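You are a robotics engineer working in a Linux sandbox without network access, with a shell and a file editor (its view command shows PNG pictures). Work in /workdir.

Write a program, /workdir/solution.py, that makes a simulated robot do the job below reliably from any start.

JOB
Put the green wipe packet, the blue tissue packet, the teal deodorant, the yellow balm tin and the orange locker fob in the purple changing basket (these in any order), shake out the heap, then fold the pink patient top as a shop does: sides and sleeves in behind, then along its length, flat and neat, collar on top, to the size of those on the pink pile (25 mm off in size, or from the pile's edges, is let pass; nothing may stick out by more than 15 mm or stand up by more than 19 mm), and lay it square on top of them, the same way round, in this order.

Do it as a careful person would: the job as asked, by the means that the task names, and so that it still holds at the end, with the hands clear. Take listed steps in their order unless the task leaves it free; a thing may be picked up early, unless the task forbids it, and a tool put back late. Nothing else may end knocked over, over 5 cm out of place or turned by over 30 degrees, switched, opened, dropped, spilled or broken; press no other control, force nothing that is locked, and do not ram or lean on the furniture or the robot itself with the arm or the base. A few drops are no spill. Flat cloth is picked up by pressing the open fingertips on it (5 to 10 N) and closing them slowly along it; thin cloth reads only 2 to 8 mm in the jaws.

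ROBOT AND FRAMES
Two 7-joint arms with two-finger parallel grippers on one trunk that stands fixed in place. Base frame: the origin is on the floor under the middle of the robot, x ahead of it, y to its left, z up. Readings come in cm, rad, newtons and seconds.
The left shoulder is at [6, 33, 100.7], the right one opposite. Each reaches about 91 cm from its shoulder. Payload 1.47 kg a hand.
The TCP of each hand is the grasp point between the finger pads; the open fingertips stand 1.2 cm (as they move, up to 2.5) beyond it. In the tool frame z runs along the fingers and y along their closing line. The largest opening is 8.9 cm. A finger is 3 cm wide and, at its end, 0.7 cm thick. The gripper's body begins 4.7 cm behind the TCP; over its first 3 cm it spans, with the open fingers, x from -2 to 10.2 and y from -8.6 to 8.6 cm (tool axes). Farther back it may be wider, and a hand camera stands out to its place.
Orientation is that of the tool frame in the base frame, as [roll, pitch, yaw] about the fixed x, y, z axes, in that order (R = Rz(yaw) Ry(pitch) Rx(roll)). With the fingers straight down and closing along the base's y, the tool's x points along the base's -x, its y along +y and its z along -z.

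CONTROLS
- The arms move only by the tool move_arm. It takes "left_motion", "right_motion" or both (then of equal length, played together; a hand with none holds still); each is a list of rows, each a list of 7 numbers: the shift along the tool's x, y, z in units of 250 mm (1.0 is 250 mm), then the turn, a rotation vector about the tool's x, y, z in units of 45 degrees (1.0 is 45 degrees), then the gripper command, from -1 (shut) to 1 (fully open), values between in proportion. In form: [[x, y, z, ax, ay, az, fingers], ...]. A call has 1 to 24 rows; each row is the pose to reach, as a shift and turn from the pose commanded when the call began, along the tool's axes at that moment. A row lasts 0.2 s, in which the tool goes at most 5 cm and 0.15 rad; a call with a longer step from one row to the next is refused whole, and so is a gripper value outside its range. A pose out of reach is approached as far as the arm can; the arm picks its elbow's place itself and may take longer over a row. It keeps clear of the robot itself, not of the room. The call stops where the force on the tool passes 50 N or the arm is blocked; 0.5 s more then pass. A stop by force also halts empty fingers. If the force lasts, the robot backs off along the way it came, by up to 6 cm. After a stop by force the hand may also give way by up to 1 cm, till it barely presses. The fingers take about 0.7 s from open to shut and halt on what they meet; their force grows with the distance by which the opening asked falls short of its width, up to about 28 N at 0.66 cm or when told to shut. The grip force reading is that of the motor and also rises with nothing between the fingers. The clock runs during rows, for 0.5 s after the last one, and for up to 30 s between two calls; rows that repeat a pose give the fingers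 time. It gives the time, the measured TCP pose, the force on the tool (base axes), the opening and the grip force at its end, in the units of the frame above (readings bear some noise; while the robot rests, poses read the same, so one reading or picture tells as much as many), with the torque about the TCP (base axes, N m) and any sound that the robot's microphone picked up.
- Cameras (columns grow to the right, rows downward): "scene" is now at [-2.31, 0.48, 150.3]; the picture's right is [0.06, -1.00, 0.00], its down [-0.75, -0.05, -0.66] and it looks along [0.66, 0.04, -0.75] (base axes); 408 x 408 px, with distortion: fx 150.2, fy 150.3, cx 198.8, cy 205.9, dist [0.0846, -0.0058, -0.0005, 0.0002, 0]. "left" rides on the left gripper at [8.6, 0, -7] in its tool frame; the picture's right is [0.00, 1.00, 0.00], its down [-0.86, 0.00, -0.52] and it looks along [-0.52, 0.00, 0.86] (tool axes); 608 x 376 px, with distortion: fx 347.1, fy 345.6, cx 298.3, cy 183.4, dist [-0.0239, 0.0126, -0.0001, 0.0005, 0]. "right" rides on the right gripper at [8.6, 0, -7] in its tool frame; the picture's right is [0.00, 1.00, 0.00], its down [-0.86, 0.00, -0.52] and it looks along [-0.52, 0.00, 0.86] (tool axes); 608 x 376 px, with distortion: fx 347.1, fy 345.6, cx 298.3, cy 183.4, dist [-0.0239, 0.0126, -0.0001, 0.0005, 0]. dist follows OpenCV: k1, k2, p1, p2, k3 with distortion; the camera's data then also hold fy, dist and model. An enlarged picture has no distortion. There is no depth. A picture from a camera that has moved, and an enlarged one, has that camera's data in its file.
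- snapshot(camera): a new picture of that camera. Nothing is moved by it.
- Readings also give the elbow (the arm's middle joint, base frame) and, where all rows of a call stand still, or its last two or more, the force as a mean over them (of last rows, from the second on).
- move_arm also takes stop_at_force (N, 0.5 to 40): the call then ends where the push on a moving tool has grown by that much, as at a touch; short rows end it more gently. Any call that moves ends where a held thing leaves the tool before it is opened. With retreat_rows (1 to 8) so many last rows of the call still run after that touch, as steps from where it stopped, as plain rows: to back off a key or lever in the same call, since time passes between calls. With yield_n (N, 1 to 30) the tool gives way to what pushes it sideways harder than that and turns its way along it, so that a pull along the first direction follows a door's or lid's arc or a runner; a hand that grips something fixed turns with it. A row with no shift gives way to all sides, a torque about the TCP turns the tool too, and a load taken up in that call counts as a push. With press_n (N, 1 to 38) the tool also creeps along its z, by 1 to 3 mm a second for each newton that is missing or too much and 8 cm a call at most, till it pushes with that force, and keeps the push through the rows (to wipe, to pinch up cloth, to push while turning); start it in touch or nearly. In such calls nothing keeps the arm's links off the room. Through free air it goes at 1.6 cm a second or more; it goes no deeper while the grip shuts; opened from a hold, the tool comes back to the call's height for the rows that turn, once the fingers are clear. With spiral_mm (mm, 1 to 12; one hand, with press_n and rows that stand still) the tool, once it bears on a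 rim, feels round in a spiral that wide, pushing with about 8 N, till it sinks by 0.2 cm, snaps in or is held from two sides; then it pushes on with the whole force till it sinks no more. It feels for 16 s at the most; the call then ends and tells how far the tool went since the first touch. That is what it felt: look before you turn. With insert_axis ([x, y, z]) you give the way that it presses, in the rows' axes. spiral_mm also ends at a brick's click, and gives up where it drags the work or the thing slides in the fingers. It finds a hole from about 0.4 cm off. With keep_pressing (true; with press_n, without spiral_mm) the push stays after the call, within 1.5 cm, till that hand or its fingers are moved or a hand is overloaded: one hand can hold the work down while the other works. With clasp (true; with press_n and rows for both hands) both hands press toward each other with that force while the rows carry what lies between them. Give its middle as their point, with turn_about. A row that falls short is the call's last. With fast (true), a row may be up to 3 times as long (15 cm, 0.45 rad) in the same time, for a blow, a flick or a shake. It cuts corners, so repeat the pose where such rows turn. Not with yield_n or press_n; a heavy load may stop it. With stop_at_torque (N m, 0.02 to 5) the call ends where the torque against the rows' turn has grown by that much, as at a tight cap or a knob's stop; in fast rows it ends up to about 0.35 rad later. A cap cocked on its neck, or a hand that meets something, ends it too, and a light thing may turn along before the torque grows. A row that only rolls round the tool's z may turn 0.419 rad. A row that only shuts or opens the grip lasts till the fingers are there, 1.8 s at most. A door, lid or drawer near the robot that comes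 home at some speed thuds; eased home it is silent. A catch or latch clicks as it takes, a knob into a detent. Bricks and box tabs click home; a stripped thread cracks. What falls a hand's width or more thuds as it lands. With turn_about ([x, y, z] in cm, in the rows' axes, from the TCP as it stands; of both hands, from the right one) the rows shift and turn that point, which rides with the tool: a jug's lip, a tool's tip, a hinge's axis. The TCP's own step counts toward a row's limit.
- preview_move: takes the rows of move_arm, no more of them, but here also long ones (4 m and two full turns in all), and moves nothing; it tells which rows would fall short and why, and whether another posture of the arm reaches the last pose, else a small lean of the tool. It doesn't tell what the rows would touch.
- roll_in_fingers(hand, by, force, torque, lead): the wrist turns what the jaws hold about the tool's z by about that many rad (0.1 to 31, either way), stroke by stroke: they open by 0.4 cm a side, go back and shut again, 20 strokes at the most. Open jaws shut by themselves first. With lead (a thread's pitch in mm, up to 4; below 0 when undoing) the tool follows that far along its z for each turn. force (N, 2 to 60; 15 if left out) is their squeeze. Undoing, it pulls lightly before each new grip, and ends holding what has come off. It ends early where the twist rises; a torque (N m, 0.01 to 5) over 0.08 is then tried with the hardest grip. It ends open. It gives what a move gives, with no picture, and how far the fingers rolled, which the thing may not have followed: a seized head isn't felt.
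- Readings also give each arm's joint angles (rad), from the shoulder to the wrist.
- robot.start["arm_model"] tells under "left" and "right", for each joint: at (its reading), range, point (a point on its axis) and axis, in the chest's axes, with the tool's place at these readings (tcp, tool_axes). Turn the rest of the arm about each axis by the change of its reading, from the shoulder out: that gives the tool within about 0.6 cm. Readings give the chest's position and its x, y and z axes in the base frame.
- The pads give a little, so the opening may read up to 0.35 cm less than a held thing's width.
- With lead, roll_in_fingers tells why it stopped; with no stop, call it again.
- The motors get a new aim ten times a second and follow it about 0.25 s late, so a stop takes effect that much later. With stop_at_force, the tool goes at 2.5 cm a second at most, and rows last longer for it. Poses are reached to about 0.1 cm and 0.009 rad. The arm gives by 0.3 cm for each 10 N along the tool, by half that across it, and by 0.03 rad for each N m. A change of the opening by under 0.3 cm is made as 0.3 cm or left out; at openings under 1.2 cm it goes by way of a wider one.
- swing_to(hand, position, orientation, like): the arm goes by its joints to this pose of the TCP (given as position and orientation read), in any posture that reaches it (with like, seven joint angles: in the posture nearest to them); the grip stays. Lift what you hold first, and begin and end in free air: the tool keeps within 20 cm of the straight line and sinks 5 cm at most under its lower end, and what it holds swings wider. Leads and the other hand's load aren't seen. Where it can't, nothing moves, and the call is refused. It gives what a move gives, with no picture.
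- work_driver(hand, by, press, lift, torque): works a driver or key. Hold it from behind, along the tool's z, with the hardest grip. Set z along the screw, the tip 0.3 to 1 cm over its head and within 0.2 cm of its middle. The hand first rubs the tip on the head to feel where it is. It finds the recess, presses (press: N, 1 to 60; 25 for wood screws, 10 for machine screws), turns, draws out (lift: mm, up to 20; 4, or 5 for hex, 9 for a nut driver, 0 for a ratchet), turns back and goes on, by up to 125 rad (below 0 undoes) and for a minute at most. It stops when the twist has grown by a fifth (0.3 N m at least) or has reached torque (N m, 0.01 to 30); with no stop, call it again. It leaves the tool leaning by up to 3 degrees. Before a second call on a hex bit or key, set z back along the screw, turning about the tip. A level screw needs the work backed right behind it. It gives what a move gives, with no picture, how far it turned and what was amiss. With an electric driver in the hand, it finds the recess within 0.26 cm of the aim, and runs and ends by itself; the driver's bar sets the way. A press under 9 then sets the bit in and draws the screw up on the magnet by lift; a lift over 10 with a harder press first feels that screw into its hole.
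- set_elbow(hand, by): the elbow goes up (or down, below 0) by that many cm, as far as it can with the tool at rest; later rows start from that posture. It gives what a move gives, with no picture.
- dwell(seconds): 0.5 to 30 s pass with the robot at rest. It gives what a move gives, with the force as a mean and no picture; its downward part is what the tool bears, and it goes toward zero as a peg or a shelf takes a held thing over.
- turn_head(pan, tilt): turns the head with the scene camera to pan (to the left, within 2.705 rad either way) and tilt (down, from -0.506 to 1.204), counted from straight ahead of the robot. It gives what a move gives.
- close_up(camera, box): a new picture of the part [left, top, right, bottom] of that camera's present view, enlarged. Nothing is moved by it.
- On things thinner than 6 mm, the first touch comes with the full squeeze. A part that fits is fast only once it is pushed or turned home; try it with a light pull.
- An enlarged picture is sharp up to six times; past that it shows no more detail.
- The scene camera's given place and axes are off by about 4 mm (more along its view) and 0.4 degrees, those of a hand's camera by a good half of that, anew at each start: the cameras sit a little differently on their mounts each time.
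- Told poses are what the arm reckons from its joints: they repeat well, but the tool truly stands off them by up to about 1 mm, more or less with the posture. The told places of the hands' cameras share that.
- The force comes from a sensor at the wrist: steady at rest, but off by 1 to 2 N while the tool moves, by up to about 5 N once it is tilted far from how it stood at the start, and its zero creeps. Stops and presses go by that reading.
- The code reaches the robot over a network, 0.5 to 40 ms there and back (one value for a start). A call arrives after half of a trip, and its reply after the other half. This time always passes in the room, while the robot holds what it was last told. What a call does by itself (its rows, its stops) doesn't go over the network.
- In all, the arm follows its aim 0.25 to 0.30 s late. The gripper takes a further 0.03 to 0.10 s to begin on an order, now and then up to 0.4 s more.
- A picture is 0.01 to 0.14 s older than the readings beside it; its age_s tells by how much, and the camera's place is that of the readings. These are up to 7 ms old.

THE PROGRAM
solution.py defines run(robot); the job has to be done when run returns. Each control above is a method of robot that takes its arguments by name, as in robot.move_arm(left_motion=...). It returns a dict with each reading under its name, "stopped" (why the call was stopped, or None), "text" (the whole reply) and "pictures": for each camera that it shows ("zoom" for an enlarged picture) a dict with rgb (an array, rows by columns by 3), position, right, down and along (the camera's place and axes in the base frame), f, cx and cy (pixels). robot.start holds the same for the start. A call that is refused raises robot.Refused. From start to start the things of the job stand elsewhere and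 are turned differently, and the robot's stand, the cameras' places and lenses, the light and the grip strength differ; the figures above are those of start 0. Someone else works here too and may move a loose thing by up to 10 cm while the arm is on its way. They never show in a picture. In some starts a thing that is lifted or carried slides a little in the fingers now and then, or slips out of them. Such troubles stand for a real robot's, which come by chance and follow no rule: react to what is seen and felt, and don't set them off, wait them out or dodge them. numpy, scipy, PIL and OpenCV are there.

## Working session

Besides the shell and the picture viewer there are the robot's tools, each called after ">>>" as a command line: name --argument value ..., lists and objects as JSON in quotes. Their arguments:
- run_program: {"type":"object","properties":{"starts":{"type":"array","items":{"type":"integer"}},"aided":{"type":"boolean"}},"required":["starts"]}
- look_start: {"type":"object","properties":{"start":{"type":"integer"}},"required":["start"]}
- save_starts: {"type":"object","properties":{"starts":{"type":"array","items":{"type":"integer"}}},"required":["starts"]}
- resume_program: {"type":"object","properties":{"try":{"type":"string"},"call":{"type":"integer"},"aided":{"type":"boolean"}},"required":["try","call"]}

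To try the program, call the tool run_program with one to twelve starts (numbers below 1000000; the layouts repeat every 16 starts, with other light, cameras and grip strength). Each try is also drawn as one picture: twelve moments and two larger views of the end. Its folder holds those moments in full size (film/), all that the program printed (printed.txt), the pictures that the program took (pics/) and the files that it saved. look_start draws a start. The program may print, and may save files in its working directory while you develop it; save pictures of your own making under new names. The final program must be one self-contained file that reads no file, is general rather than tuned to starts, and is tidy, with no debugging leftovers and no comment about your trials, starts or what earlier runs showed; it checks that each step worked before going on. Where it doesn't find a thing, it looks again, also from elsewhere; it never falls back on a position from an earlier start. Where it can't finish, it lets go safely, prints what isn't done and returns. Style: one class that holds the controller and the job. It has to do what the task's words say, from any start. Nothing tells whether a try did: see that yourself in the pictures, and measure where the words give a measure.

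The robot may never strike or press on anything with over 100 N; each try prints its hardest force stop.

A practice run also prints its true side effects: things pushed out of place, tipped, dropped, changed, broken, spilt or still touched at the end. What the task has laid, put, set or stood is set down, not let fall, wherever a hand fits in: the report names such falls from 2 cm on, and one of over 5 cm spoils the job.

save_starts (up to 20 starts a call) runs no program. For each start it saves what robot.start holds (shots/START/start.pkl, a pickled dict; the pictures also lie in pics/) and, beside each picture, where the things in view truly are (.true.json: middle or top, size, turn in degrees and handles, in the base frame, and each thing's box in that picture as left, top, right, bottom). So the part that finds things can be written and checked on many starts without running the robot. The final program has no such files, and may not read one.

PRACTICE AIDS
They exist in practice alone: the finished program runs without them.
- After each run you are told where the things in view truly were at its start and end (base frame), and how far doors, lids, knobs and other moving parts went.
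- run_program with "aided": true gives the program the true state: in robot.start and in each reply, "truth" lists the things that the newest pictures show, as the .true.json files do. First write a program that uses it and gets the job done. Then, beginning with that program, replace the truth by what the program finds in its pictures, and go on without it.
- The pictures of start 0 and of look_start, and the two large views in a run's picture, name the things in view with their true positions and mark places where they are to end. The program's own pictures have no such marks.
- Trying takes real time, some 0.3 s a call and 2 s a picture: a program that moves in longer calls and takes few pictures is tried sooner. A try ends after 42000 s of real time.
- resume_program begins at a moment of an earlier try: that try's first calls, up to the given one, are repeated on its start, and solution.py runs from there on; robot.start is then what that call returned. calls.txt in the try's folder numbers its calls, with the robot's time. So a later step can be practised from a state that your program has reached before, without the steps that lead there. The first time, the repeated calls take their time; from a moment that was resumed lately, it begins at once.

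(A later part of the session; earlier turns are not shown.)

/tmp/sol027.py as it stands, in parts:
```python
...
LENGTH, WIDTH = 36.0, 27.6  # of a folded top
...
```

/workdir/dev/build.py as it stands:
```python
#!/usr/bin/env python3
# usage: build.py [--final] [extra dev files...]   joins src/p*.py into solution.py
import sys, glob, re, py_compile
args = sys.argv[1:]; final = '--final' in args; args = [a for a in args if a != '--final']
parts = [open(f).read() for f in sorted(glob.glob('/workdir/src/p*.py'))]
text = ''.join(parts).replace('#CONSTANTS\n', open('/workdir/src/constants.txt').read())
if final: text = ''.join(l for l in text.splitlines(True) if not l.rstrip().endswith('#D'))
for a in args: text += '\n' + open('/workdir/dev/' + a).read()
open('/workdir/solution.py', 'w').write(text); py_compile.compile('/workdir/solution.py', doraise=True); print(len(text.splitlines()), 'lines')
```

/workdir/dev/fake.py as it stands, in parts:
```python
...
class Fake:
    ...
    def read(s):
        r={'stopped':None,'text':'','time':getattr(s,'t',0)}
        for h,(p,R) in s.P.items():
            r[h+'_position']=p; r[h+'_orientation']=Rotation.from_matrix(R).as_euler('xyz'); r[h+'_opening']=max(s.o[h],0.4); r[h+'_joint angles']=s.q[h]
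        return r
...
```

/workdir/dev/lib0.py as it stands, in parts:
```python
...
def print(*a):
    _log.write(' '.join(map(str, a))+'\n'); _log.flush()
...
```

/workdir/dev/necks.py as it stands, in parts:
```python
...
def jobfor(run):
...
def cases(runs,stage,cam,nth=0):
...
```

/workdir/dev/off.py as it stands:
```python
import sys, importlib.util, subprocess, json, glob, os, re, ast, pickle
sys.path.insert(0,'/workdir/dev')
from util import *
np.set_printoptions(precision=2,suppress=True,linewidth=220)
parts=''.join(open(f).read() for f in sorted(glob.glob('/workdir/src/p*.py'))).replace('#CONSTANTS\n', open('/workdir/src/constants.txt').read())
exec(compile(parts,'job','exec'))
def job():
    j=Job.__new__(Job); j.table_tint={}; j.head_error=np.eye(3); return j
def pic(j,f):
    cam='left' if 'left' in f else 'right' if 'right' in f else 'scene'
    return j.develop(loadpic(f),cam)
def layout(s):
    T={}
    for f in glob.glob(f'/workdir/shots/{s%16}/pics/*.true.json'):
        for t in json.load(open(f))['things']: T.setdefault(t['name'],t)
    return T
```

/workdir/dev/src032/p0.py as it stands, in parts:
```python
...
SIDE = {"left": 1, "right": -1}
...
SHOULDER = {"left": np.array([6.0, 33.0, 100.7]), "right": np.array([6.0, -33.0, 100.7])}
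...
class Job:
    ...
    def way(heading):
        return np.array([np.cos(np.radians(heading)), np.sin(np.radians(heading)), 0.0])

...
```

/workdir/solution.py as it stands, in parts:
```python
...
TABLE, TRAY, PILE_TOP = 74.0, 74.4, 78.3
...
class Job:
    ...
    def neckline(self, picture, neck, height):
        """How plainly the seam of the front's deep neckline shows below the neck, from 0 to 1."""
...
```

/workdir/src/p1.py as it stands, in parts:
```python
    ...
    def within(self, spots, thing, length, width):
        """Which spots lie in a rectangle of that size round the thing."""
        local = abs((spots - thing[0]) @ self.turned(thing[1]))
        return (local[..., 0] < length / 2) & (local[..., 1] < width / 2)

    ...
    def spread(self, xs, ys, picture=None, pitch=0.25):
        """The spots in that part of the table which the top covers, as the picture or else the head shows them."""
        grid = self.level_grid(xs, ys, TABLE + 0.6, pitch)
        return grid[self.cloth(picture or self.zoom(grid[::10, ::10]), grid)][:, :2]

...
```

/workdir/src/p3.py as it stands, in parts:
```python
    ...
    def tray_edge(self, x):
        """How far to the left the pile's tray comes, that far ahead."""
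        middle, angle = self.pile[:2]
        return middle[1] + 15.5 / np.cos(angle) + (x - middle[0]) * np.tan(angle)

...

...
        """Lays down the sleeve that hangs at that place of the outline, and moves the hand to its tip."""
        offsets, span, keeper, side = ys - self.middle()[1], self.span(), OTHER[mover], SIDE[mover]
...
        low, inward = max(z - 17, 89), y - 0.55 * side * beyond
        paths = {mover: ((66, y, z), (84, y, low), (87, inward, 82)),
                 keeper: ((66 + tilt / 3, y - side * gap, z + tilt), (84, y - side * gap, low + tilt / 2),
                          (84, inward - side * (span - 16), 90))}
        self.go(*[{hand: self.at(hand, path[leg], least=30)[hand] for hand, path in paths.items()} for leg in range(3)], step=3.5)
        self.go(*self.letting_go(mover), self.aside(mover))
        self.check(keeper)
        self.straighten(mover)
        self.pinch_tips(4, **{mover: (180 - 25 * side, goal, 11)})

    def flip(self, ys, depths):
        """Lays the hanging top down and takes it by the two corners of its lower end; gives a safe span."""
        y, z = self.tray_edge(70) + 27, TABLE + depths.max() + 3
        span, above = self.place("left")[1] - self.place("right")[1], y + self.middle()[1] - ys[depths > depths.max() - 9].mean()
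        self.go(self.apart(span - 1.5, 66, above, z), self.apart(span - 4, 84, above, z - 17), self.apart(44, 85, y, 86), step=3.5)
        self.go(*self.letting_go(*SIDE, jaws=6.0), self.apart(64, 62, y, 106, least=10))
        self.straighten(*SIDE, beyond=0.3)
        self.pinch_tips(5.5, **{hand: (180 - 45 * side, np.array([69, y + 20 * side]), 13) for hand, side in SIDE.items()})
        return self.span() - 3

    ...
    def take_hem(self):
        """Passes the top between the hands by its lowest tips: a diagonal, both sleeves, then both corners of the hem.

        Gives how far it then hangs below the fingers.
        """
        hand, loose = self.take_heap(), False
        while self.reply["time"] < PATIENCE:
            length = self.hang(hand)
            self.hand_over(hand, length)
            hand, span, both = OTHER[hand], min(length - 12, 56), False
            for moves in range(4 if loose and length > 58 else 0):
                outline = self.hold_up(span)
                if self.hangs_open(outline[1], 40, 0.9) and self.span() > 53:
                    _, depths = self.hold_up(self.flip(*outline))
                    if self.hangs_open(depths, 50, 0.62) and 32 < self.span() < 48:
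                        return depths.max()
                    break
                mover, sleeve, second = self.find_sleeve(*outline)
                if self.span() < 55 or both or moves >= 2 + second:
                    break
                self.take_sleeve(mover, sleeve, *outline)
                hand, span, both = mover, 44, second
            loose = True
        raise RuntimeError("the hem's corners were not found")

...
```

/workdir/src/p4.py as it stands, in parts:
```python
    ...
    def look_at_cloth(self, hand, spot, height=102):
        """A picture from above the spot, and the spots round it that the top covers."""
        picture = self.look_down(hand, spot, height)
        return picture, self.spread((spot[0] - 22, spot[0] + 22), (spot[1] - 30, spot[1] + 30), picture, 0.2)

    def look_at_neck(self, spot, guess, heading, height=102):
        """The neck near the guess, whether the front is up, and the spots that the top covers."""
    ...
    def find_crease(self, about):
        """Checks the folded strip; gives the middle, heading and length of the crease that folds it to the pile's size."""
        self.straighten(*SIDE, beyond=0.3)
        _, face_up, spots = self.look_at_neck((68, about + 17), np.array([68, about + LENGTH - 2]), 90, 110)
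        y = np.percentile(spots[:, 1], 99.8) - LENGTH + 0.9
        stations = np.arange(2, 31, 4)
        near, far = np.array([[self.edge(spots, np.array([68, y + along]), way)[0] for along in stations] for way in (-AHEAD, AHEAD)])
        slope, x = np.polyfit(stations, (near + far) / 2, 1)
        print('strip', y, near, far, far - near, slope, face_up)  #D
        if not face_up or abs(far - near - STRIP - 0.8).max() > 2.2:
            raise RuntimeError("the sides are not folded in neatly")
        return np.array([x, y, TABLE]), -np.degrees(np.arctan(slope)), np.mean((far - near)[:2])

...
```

View /tmp/m.png

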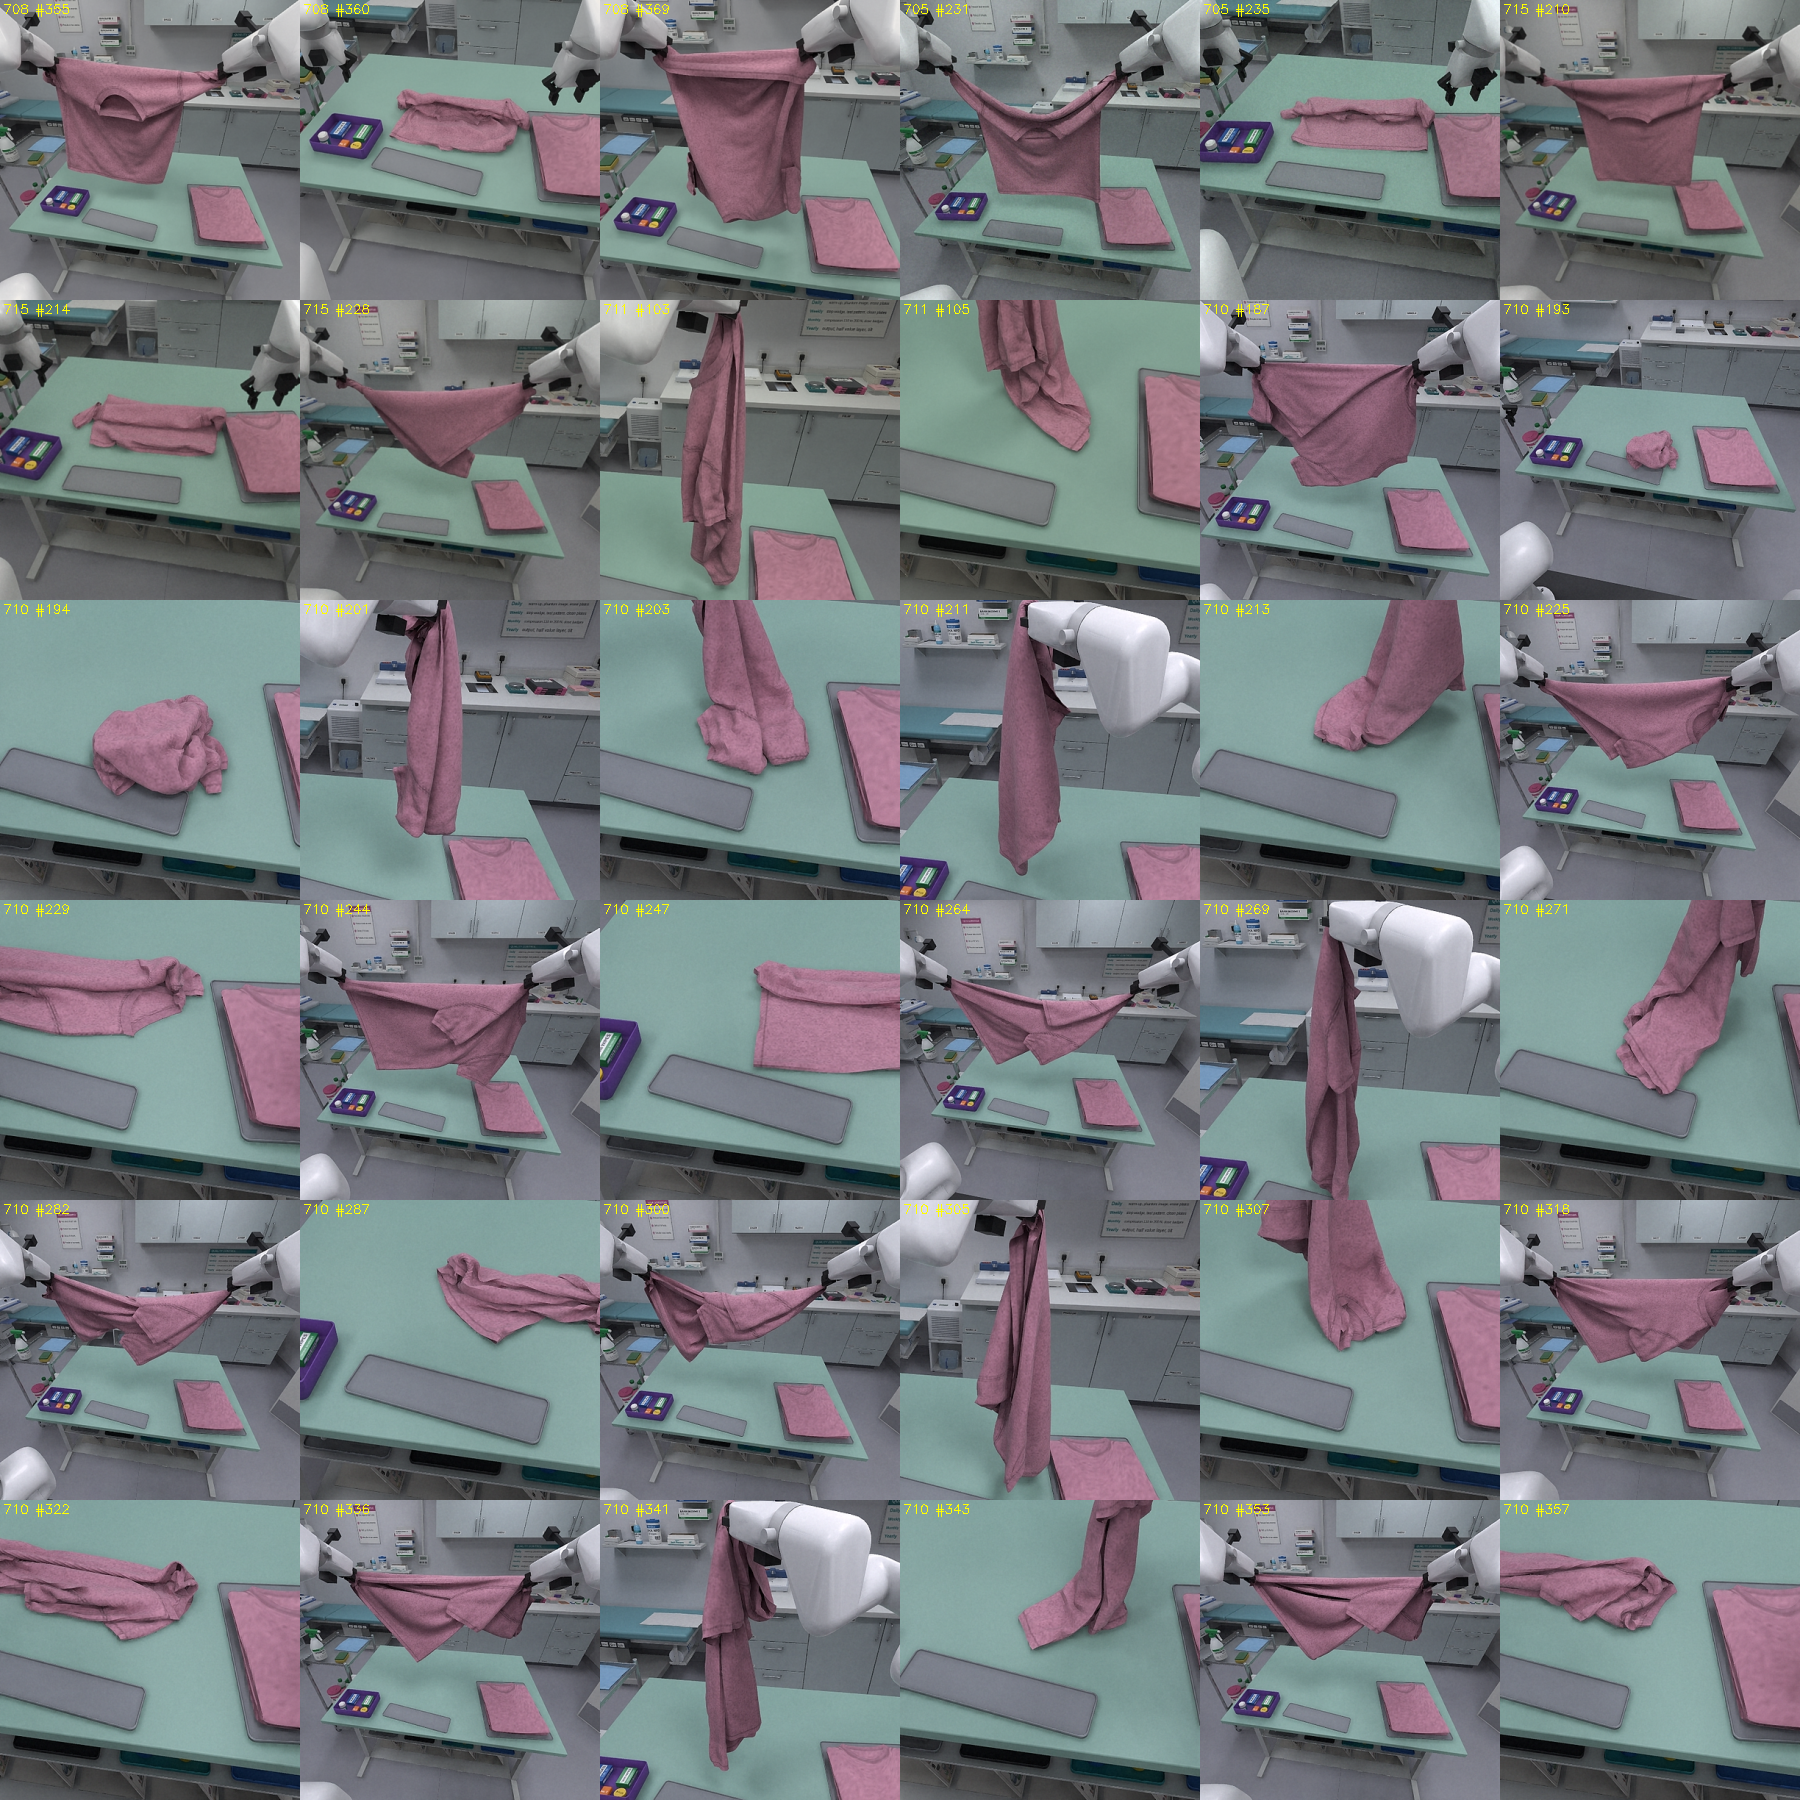

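```bash
cd /workdir/dev; cat > t3.py <<'EOF'
import sys; __name__='x'
exec(open('/workdir/dev/necks.py').read())
for run in sorted(glob.glob('/workdir/runs/032*')):
    j,idx=jobfor(run); stage=''; T=F=None
    for d in idx:
        T=d.get('truth',T)
        if 'file' in d: F=d
        if d['line'].startswith('== '): stage=d['line'].split()[1]
        if d['line'].startswith('tip') and stage in('flip','take_sleeve'):
            hand=d['line'].split()[1]; near=np.array(re.findall(r'\[(.*?)\]',d['line'])[0].split(),float); side=SIDE[hand]
            spots=j.spread((50.5,96),(near[1]-24,near[1]+24),pic(j,F['file']))
            spots=spots[~j.within(spots,j.pile,LENGTH+10,WIDTH+9)&~j.within(spots,j.basket,22,27)]; own=spots[np.linalg.norm(spots-SHOULDER[hand][:2],axis=1)<84]
            C=np.array(T['own_corners'])[:,:2]; C=C[:2] if stage=='flip' else C[2:]; out=[]
            for a in((45,38,32,25) if stage=='flip' else (35,25,12,0)):
                reach=own@j.way(180-a*side)[:2]-3*np.maximum(np.linalg.norm(own-near,axis=1)-(13 if stage=='flip' else 11),0)
                end=own[np.argmin(np.linalg.norm(own-own[reach>reach.max()-0.6].mean(0),axis=1))]; out.append(np.linalg.norm(C-end,axis=1).min())
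            k=np.linalg.norm(C-near,axis=1).argmin()
            print(stage[:4],run[-3:],F['n'],hand[0],'true-goal',((C[k]-near)*(1,side)).round(0),np.round(out,1))
EOF
python3 t3.py | sort | awk '{printf "%s%s", $0, (NR%2? "   |   ":"\n")}' | sed 's/true-goal//g'
```

```text
flip 705 235 l  [0. 2.] [1.  0.7 0.5 1.2]   |   flip 705 235 r  [2. 5.] [1.5 1.5 1.7 1.9]
flip 705 292 l  [0. 3.] [0.7 0.5 0.5 0.8]   |   flip 705 292 r  [0. 2.] [1.6 1.6 1.8 2. ]
flip 706 150 l  [1. 4.] [0.9 0.9 1.4 1.7]   |   flip 706 150 r  [-0.  1.] [0.2 0.2 0.2 0.1]
flip 708 360 l  [1. 2.] [1.8 1.6 1.6 0.7]   |   flip 708 360 r  [ 4. -3.] [2.6 3.1 3.3 3.7]
flip 709 145 l  [2. 5.] [3.5 3.7 4.  4.5]   |   flip 709 145 r  [1. 1.] [0.7 1.  1.2 1.8]
flip 711 203 l  [1. 4.] [1.  1.1 1.1 1.4]   |   flip 711 203 r  [-1.  1.] [0.6 0.5 0.5 0.7]
flip 713 147 l  [2. 5.] [1.1 1.2 1.4 2.6]   |   flip 713 147 r  [ 0. -1.] [3.2 2.8 2.1 1.1]
flip 713 303 l  [-1.  2.] [0.7 0.7 0.6 0.3]   |   flip 713 303 r  [1. 1.] [1.1 1.2 1.4 1.8]
flip 715 214 l  [-0.  0.] [12.6  2.8  1.6  1.2]   |   flip 715 214 r  [3. 2.] [0.9 1.4 1.7 2.5]
flip 715 264 l  [3. 5.] [1.6 2.2 2.8 3.6]   |   flip 715 264 r  [-3.  2.] [1.2 1.2 0.9 1. ]
flip 716 144 l  [1. 4.] [3.5 3.5 3.8 3.8]   |   flip 716 144 r  [-1.  2.] [1.2 1.5 1.5 1.9]
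flip 717 143 l  [1. 2.] [1.1 1.1 0.8 0.9]   |   flip 717 143 r  [-0.  3.] [0.9 0.9 0.7 0.8]
flip 717 327 l  [2. 3.] [1.3 1.6 2.  2.3]   |   flip 717 327 r  [0. 1.] [1.  0.8 0.9 0.9]
flip 718 353 l  [3. 2.] [1.9 2.  2.2 2.8]   |   flip 718 353 r  [2. 2.] [1.6 1.6 1.7 2.1]
flip 719 204 l  [2. 4.] [0.8 1.3 1.9 3. ]   |   flip 719 204 r  [-0.  1.] [1.2 1.1 1.6 2.1]
take 705 133 l  [ -0. -34.] [38.5 38.3 37.1 34.6]   |   take 705 167 l  [  1. -39.] [40.8 40.8 40.3 39.8]
take 705 202 r  [1. 0.] [2.3 2.4 3.1 4.8]   |   take 705 220 l  [1. 3.] [ 2.5  2.2  1.  12.8]
take 705 274 l  [-1.  1.] [2.5 2.3 1.8 5.2]   |   take 706 133 r  [-1.  0.] [3.3 3.1 2.8 2.5]
take 706 262 r  [14. 10.] [13.4 14.7 17.8 20.1]   |   take 706 277 l  [  8. -42.] [40.  40.1 39.9 39.9]
take 706 312 l  [  5. -32.] [32.  31.8 31.6 31.6]   |   take 706 328 l  [ -1. -18.] [26.  25.8 22.8 19. ]
take 706 344 l  [-3. -3.] [2.7 2.6 2.2 1.4]   |   take 706 372 l  [  0. -24.] [25.7 25.7 25.4 25.2]
take 706 387 l  [  7. -14.] [20.7 20.7 20.6 20.6]   |   take 708 139 r  [16. 10.] [15.8 17.  19.2 20.4]
take 708 156 l  [ 10. -40.] [38.1 37.5 36.6 34.9]   |   take 708 190 l  [ -1. -26.] [28.  27.8 27.5 27. ]
take 708 206 l  [  4. -14.] [23.  23.  22.8 22.6]   |   take 708 242 l  [  7. -34.] [30.9 30.7 30.4 30.2]
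take 708 259 l  [ -2. -18.] [23.2 23.  22.8 22.5]   |   take 708 294 l  [ -1. -25.] [26.7 25.9 24.7 23.2]
take 708 326 r  [ 3. -6.] [4.9 1.5 1.  1.5]   |   take 708 344 l  [2. 1.] [ 2.8  6.3 10.1 11.2]
take 709 125 l  [-1.  1.] [3.8 3.8 3.3 3.6]   |   take 709 264 r  [12.  6.] [13.2 13.9 14.1 17.5]
take 709 300 l  [ -4. -21.] [24.  24.  23.7 23.5]   |   take 709 317 l  [ 12. -14.] [24.2 24.  24.  23.7]
take 709 350 l  [ -3. -34.] [28.7 28.7 28.4 28.2]   |   take 709 384 r  [  1. -18.] [14.7 16.9 17.9 11.9]
take 710 137 l  [17.  7.] [11.5 11.6 12.  12.6]   |   take 710 178 l  [16.  9.] [ 8.1  8.7 11.3 14.5]
take 710 229 r  [18. 11.] [21.4 21.7 22.6 26.1]   |   take 710 247 l  [  7. -40.] [43.  42.7 42.3 38.4]
take 710 287 l  [  8. -38.] [37.5 35.4 34.  33.8]   |   take 710 322 r  [ 1. -4.] [3.8 1.1 1.2 1.9]
take 710 357 r  [13.  2.] [8.5 9.4 9.2 8.5]   |   take 711 149 l  [ 4. -2.] [3.7 3.9 4.  4.1]
take 711 184 r  [ 0. -0.] [3.6 3.6 3.2 3.2]   |   take 713 128 r  [-2. -0.] [2.1 1.9 1.6 2.3]
take 713 269 r  [ 6. -2.] [3.3 3.3 3.3 3.3]   |   take 713 287 l  [0. 2.] [1.6 1.6 1.8 9.7]
take 713 376 l  [ 7. -1.] [1.7 2.  2.1 2.2]   |   take 713 392 r  [-0. -1.] [1.9 1.6 1.1 3.7]
take 715 125 r  [ 1. -1.] [3.1 3.  3.  2.5]   |   take 715 141 r  [15.  7.] [18.9 19.5 19.6 19.7]
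take 715 160 r  [ 0. -0.] [ 3.   3.   2.7 10.5]   |   take 715 195 r  [-2.  0.] [2.7 2.7 2.1 1.6]
take 715 247 r  [-1. -2.] [3.2 3.1 2.4 2.5]   |   take 716 125 r  [-2. -1.] [2.1 2.1 1.4 0.1]
take 716 257 r  [18.  6.] [16.4 17.6 19.1 19.6]   |   take 716 289 l  [ 15. -44.] [47.3 47.3 47.  43.2]
take 716 322 r  [ 5. -1.] [1.7 2.  2.5 2.9]   |   take 716 341 l  [2. 2.] [ 2.7  2.9  9.6 12. ]
take 716 357 l  [18.  5.] [20.7 20.7 20.8 20.8]   |   take 716 393 l  [-1.  1.] [0.8 1.1 2.5 8.2]
take 717 126 r  [2. 0.] [2.7 2.6 2.5 2.5]   |   take 717 275 r  [1. 3.] [1.5 1.9 2.2 2.6]
take 717 308 l  [-1.  1.] [4.4 4.3 4.3 4.3]   |   take 718 137 l  [17.  9.] [10.3 13.9 11.1 10.8]
take 718 169 l  [ 4. -2.] [4.  6.  8.8 9.8]   |   take 718 201 r  [  6. -33.] [35.3 35.1 35.1 34.6]
take 718 235 l  [-1. -3.] [6.5 6.1 5.3 6.4]   |   take 718 271 l  [10.  9.] [ 3.3  5.8 13.  15.5]
take 718 301 l  [-6.  3.] [3.9 1.  0.8 1.5]   |   take 718 334 r  [-2. -1.] [2.1 2.  2.1 5.3]
take 719 126 l  [ -6. -12.] [14.1 10.4  5.9  3.6]   |   take 719 157 r  [-3. -1.] [2.6 2.6 1.6 1.1]
take 719 189 r  [-4. -0.] [2.2 1.9 1.  1.9]   |   
```

```bash
cd /workdir; python3 - <<'EOF'
def sub(f,a,b):
    s=open(f).read(); assert s.count(a)==1,(f,a,s.count(a)); open(f,'w').write(s.replace(a,b))
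p3,p4='src/p3.py','src/p4.py'
sub(p3,"(180 - 45 * side,","(180 - 38 * side,")
sub(p3,"def take_sleeve(self, mover, sleeve, ys, depths):","def take_sleeve(self, mover, sleeve, second, ys, depths):")
sub(p3,"(180 - 25 * side, goal, 11)","(180 - (31 if second else 19) * side, goal, 11)")
sub(p3,"self.take_sleeve(mover, sleeve, *outline)","self.take_sleeve(mover, sleeve, second, *outline)")
sub(p4,'''        _, face_up, spots = self.look_at_neck((68, about + 17), np.array([68, about + LENGTH - 2]), 90, 110)
''','''        picture, spots = self.look_at_cloth("left", (68, about + 17), 110)
''')
sub(p4,'''        print('strip', y, near, far, far - near, slope, face_up)  #D
        if not face_up or abs''','''        front = self.neckline(picture, ((x + 0.5 + 30 * slope, y + LENGTH - 2.7), np.pi / 2), TABLE + 0.5)
        print('strip', y, near, far, far - near, slope, front)  #D
        if front < 0.55 or abs''')
EOF
cd dev; cat > t1.py <<'EOF'
import sys; __name__='x'
exec(open('/workdir/dev/necks.py').read())
for run,j,d,T in cases(sorted(glob.glob('/workdir/runs/032*')),'find_crease','left'):
    j.look_down=lambda *a:pic(j,d['file']); j.straighten=lambda *a,**k:None
    j.find_crease(max(j.tray_edge(56), j.tray_edge(76)) + 8.5)
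EOF
python3 t1.py | sed 's/.*\] \[/[/'; timeout 300 python3 fake.py 1 2 2>&1 | grep -v fast; cd ..; python3 dev/build.py --final; python3 -m pyflakes solution.py 2>&1 | head; awk 'length>135{print FILENAME": "FNR": "length}' solution.py; sed -n '/def first_corner/,/def lay_out/p' solution.py
```

```text
[25.8 25.8 25.6 25.6 25.8 26.  25.6 24.8] -0.024107142857142768 0.90125334
[25.  25.  25.2 25.6 25.6 25.6 25.4 25. ] -0.013095238095237945 0.91704816
[26.8  26.84 26.8  27.   27.03 27.   27.4  26.8 ] -0.010961309523808428 0.9070908
[25.4 25.4 25.4 25.6 25.6 25.6 25.6 25.2] -0.029464285714285436 0.8929823
[26.2 26.  25.8 26.  26.4 26.6 26.4 25.4] -0.02857142857142845 0.88875276
[26.4  26.2  26.4  26.2  26.4  26.6  26.27 26.  ] -0.039360119047619914 0.86523485
[24.4  25.4  25.4  25.8  25.8  26.   25.7  25.13] 8.630952381065173e-05 0.8962004
[25.8  26.4  26.6  26.8  26.87 26.6  26.   25.2 ] -0.01458333333333392 0.92581254
[26.   26.   26.   26.   26.2  25.6  25.13 24.37] -0.008864583333332055 0.900594
[26.85 27.   27.   27.   27.   26.8  26.2  25.6 ] 0.008504464285714731 0.86203736
[25.8 26.  25.8 25.8 26.  26.  25.4 25. ] -0.013988095238094552 0.9222394
[24.8 26.8 27.  27.  26.8 26.6 26.6 26.2] -0.0377976190476189 0.8955258
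1 (72.3, -19, 9) False
time 327
2 (70, -24.8, 2) True
time 300
1079 lines
python3.13: No module named pyflakes
solution.py: 300: 141
solution.py: 391: 139
solution.py: 607: 140
    def first_corner(depths):
        """Of an outline's first low corner: how much that end looks like the hem's, where it is, and if it is a sleeve's."""
        points = np.c_[np.arange(len(depths)) / 2, depths]
        corner = np.argmax(depths - 0.6 * points[:, 0] + 100 * (depths >= min(20, depths.max())))
        corner = np.clip(corner, 4, len(depths) - 7)
        start = min(np.argmax(depths > 3), corner - 1)
        flank = points[start + 1:corner + 1] - (start / 2, 3)
        bulge = flank @ (flank[-1, ::-1] * (-1, 1)) / np.linalg.norm(flank[-1])
        notch = (depths[corner + 6:] - depths[corner:-6]).max()  # a cuff that hangs farther along makes one
        sheer = (depths[8:corner + 5] - depths[:corner - 3]).max() >= 20 and depths[corner:corner + 24].min() > depths[corner] - 3
        return depths[corner] + 1.6 * notch - bulge.max(), corner, notch < 3 and (sheer or bulge.min() < -1.5)

    def find_sleeve(self, ys, depths):
        """The hand that is to move to a sleeve, where in the outline that hangs, and if it is the second to be held."""
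        corners = {hand: self.first_corner(depths[::-side]) for hand, side in SIDE.items()}
        at_hem = max(corners, key=corners.get)
        _, corner, of_sleeve = corners[at_hem]
        if of_sleeve:
            return at_hem, np.arange(len(ys))[::-SIDE[at_hem]][corner], True
        away = SIDE[at_hem] * (self.middle()[1] - ys)
        return OTHER[at_hem], np.argmax(depths + 0.45 * away + 100 * (depths >= min(15, depths.max())) + 50 * (away > -5)), False

    def take_sleeve(self, mover, sleeve, second, ys, depths):
        """Lays down the sleeve that hangs at that place of the outline, and moves the hand to its tip."""
        offsets, span, keeper, side = ys - self.middle()[1], self.span(), OTHER[mover], SIDE[mover]
        goal = np.array([70, self.tray_edge(70) + 24 + 0.35 * offsets[sleeve]])
        beyond = max(span / 2 - side * offsets[sleeve], 0)
        tilt = min(3 * (depths.max() - depths[sleeve]), 32)  # keeps the rest of the top up while the sleeve comes down
        y, z, gap = goal[1] + side * beyond, TABLE + depths[sleeve] + 3, span - tilt / 3 - 4
        low, inward = max(z - 17, 89), y - 0.55 * side * beyond
        paths = {mover: ((66, y, z), (84, y, low), (87, inward, 82)),
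                 keeper: ((66 + tilt / 3, y - side * gap, z + tilt), (84, y - side * gap, low + tilt / 2),
                          (84, inward - side * (span - 16), 90))}
        self.go(*[{hand: self.at(hand, path[leg], least=30)[hand] for hand, path in paths.items()} for leg in range(3)], step=3.5)
        self.go(*self.letting_go(mover), self.aside(mover))
        self.check(keeper)
        self.straighten(mover)
        self.pinch_tips(4, **{mover: (180 - (31 if second else 19) * side, goal, 11)})

    def flip(self, ys, depths):
        """Lays the hanging top down and takes it by the two corners of its lower end; gives a safe span."""
        y, z = self.tray_edge(70) + 27, TABLE + depths.max() + 3
        span, above = self.place("left")[1] - self.place("right")[1], y + self.middle()[1] - ys[depths > depths.max() - 9].mean()
        self.go(self.apart(span - 1.5, 66, above, z), self.apart(span - 4, 84, above, z - 17), self.apart(44, 85, y, 86), step=3.5)
        self.go(*self.letting_go(*SIDE, jaws=6.0), self.apart(64, 62, y, 106, least=10))
        self.straighten(*SIDE, beyond=0.3)
        self.pinch_tips(5.5, **{hand: (180 - 38 * side, np.array([69, y + 20 * side]), 13) for hand, side in SIDE.items()})
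        return self.span() - 3

    def hangs_open(self, depths, length, evenness):
        """Whether the top hangs at its full width and at least that length, with a lower edge that even."""
        width, low = np.sum(depths > depths.max() - 25) / 2, np.sum(depths > depths.max() - 9) / 2
        return abs(width - BODY - 0.5) < 6.5 and depths.max() > length and low > evenness * width

    def take_hem(self):
        """Passes the top between the hands by its lowest tips: a diagonal, both sleeves, then both corners of the hem.

        Gives how far it then hangs below the fingers.
        """
        hand, loose = self.take_heap(), False
        while self.reply["time"] < PATIENCE:
            length = self.hang(hand)
            self.hand_over(hand, length)
            hand, span, both = OTHER[hand], min(length - 12, 56), False
            for moves in range(4 if loose and length > 58 else 0):
                outline = self.hold_up(span)
                if self.hangs_open(outline[1], 40, 0.9) and self.span() > 53:
                    _, depths = self.hold_up(self.flip(*outline))
                    if self.hangs_open(depths, 50, 0.62) and 32 < self.span() < 48:
                        return depths.max()
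                    break
                mover, sleeve, second = self.find_sleeve(*outline)
                if self.span() < 55 or both or moves >= 2 + second:
                    break
                self.take_sleeve(mover, sleeve, second, *outline)
                hand, span, both = mover, 44, second
            loose = True
        raise RuntimeError("the hem's corners were not found")

    def lay_out(self, length):
```

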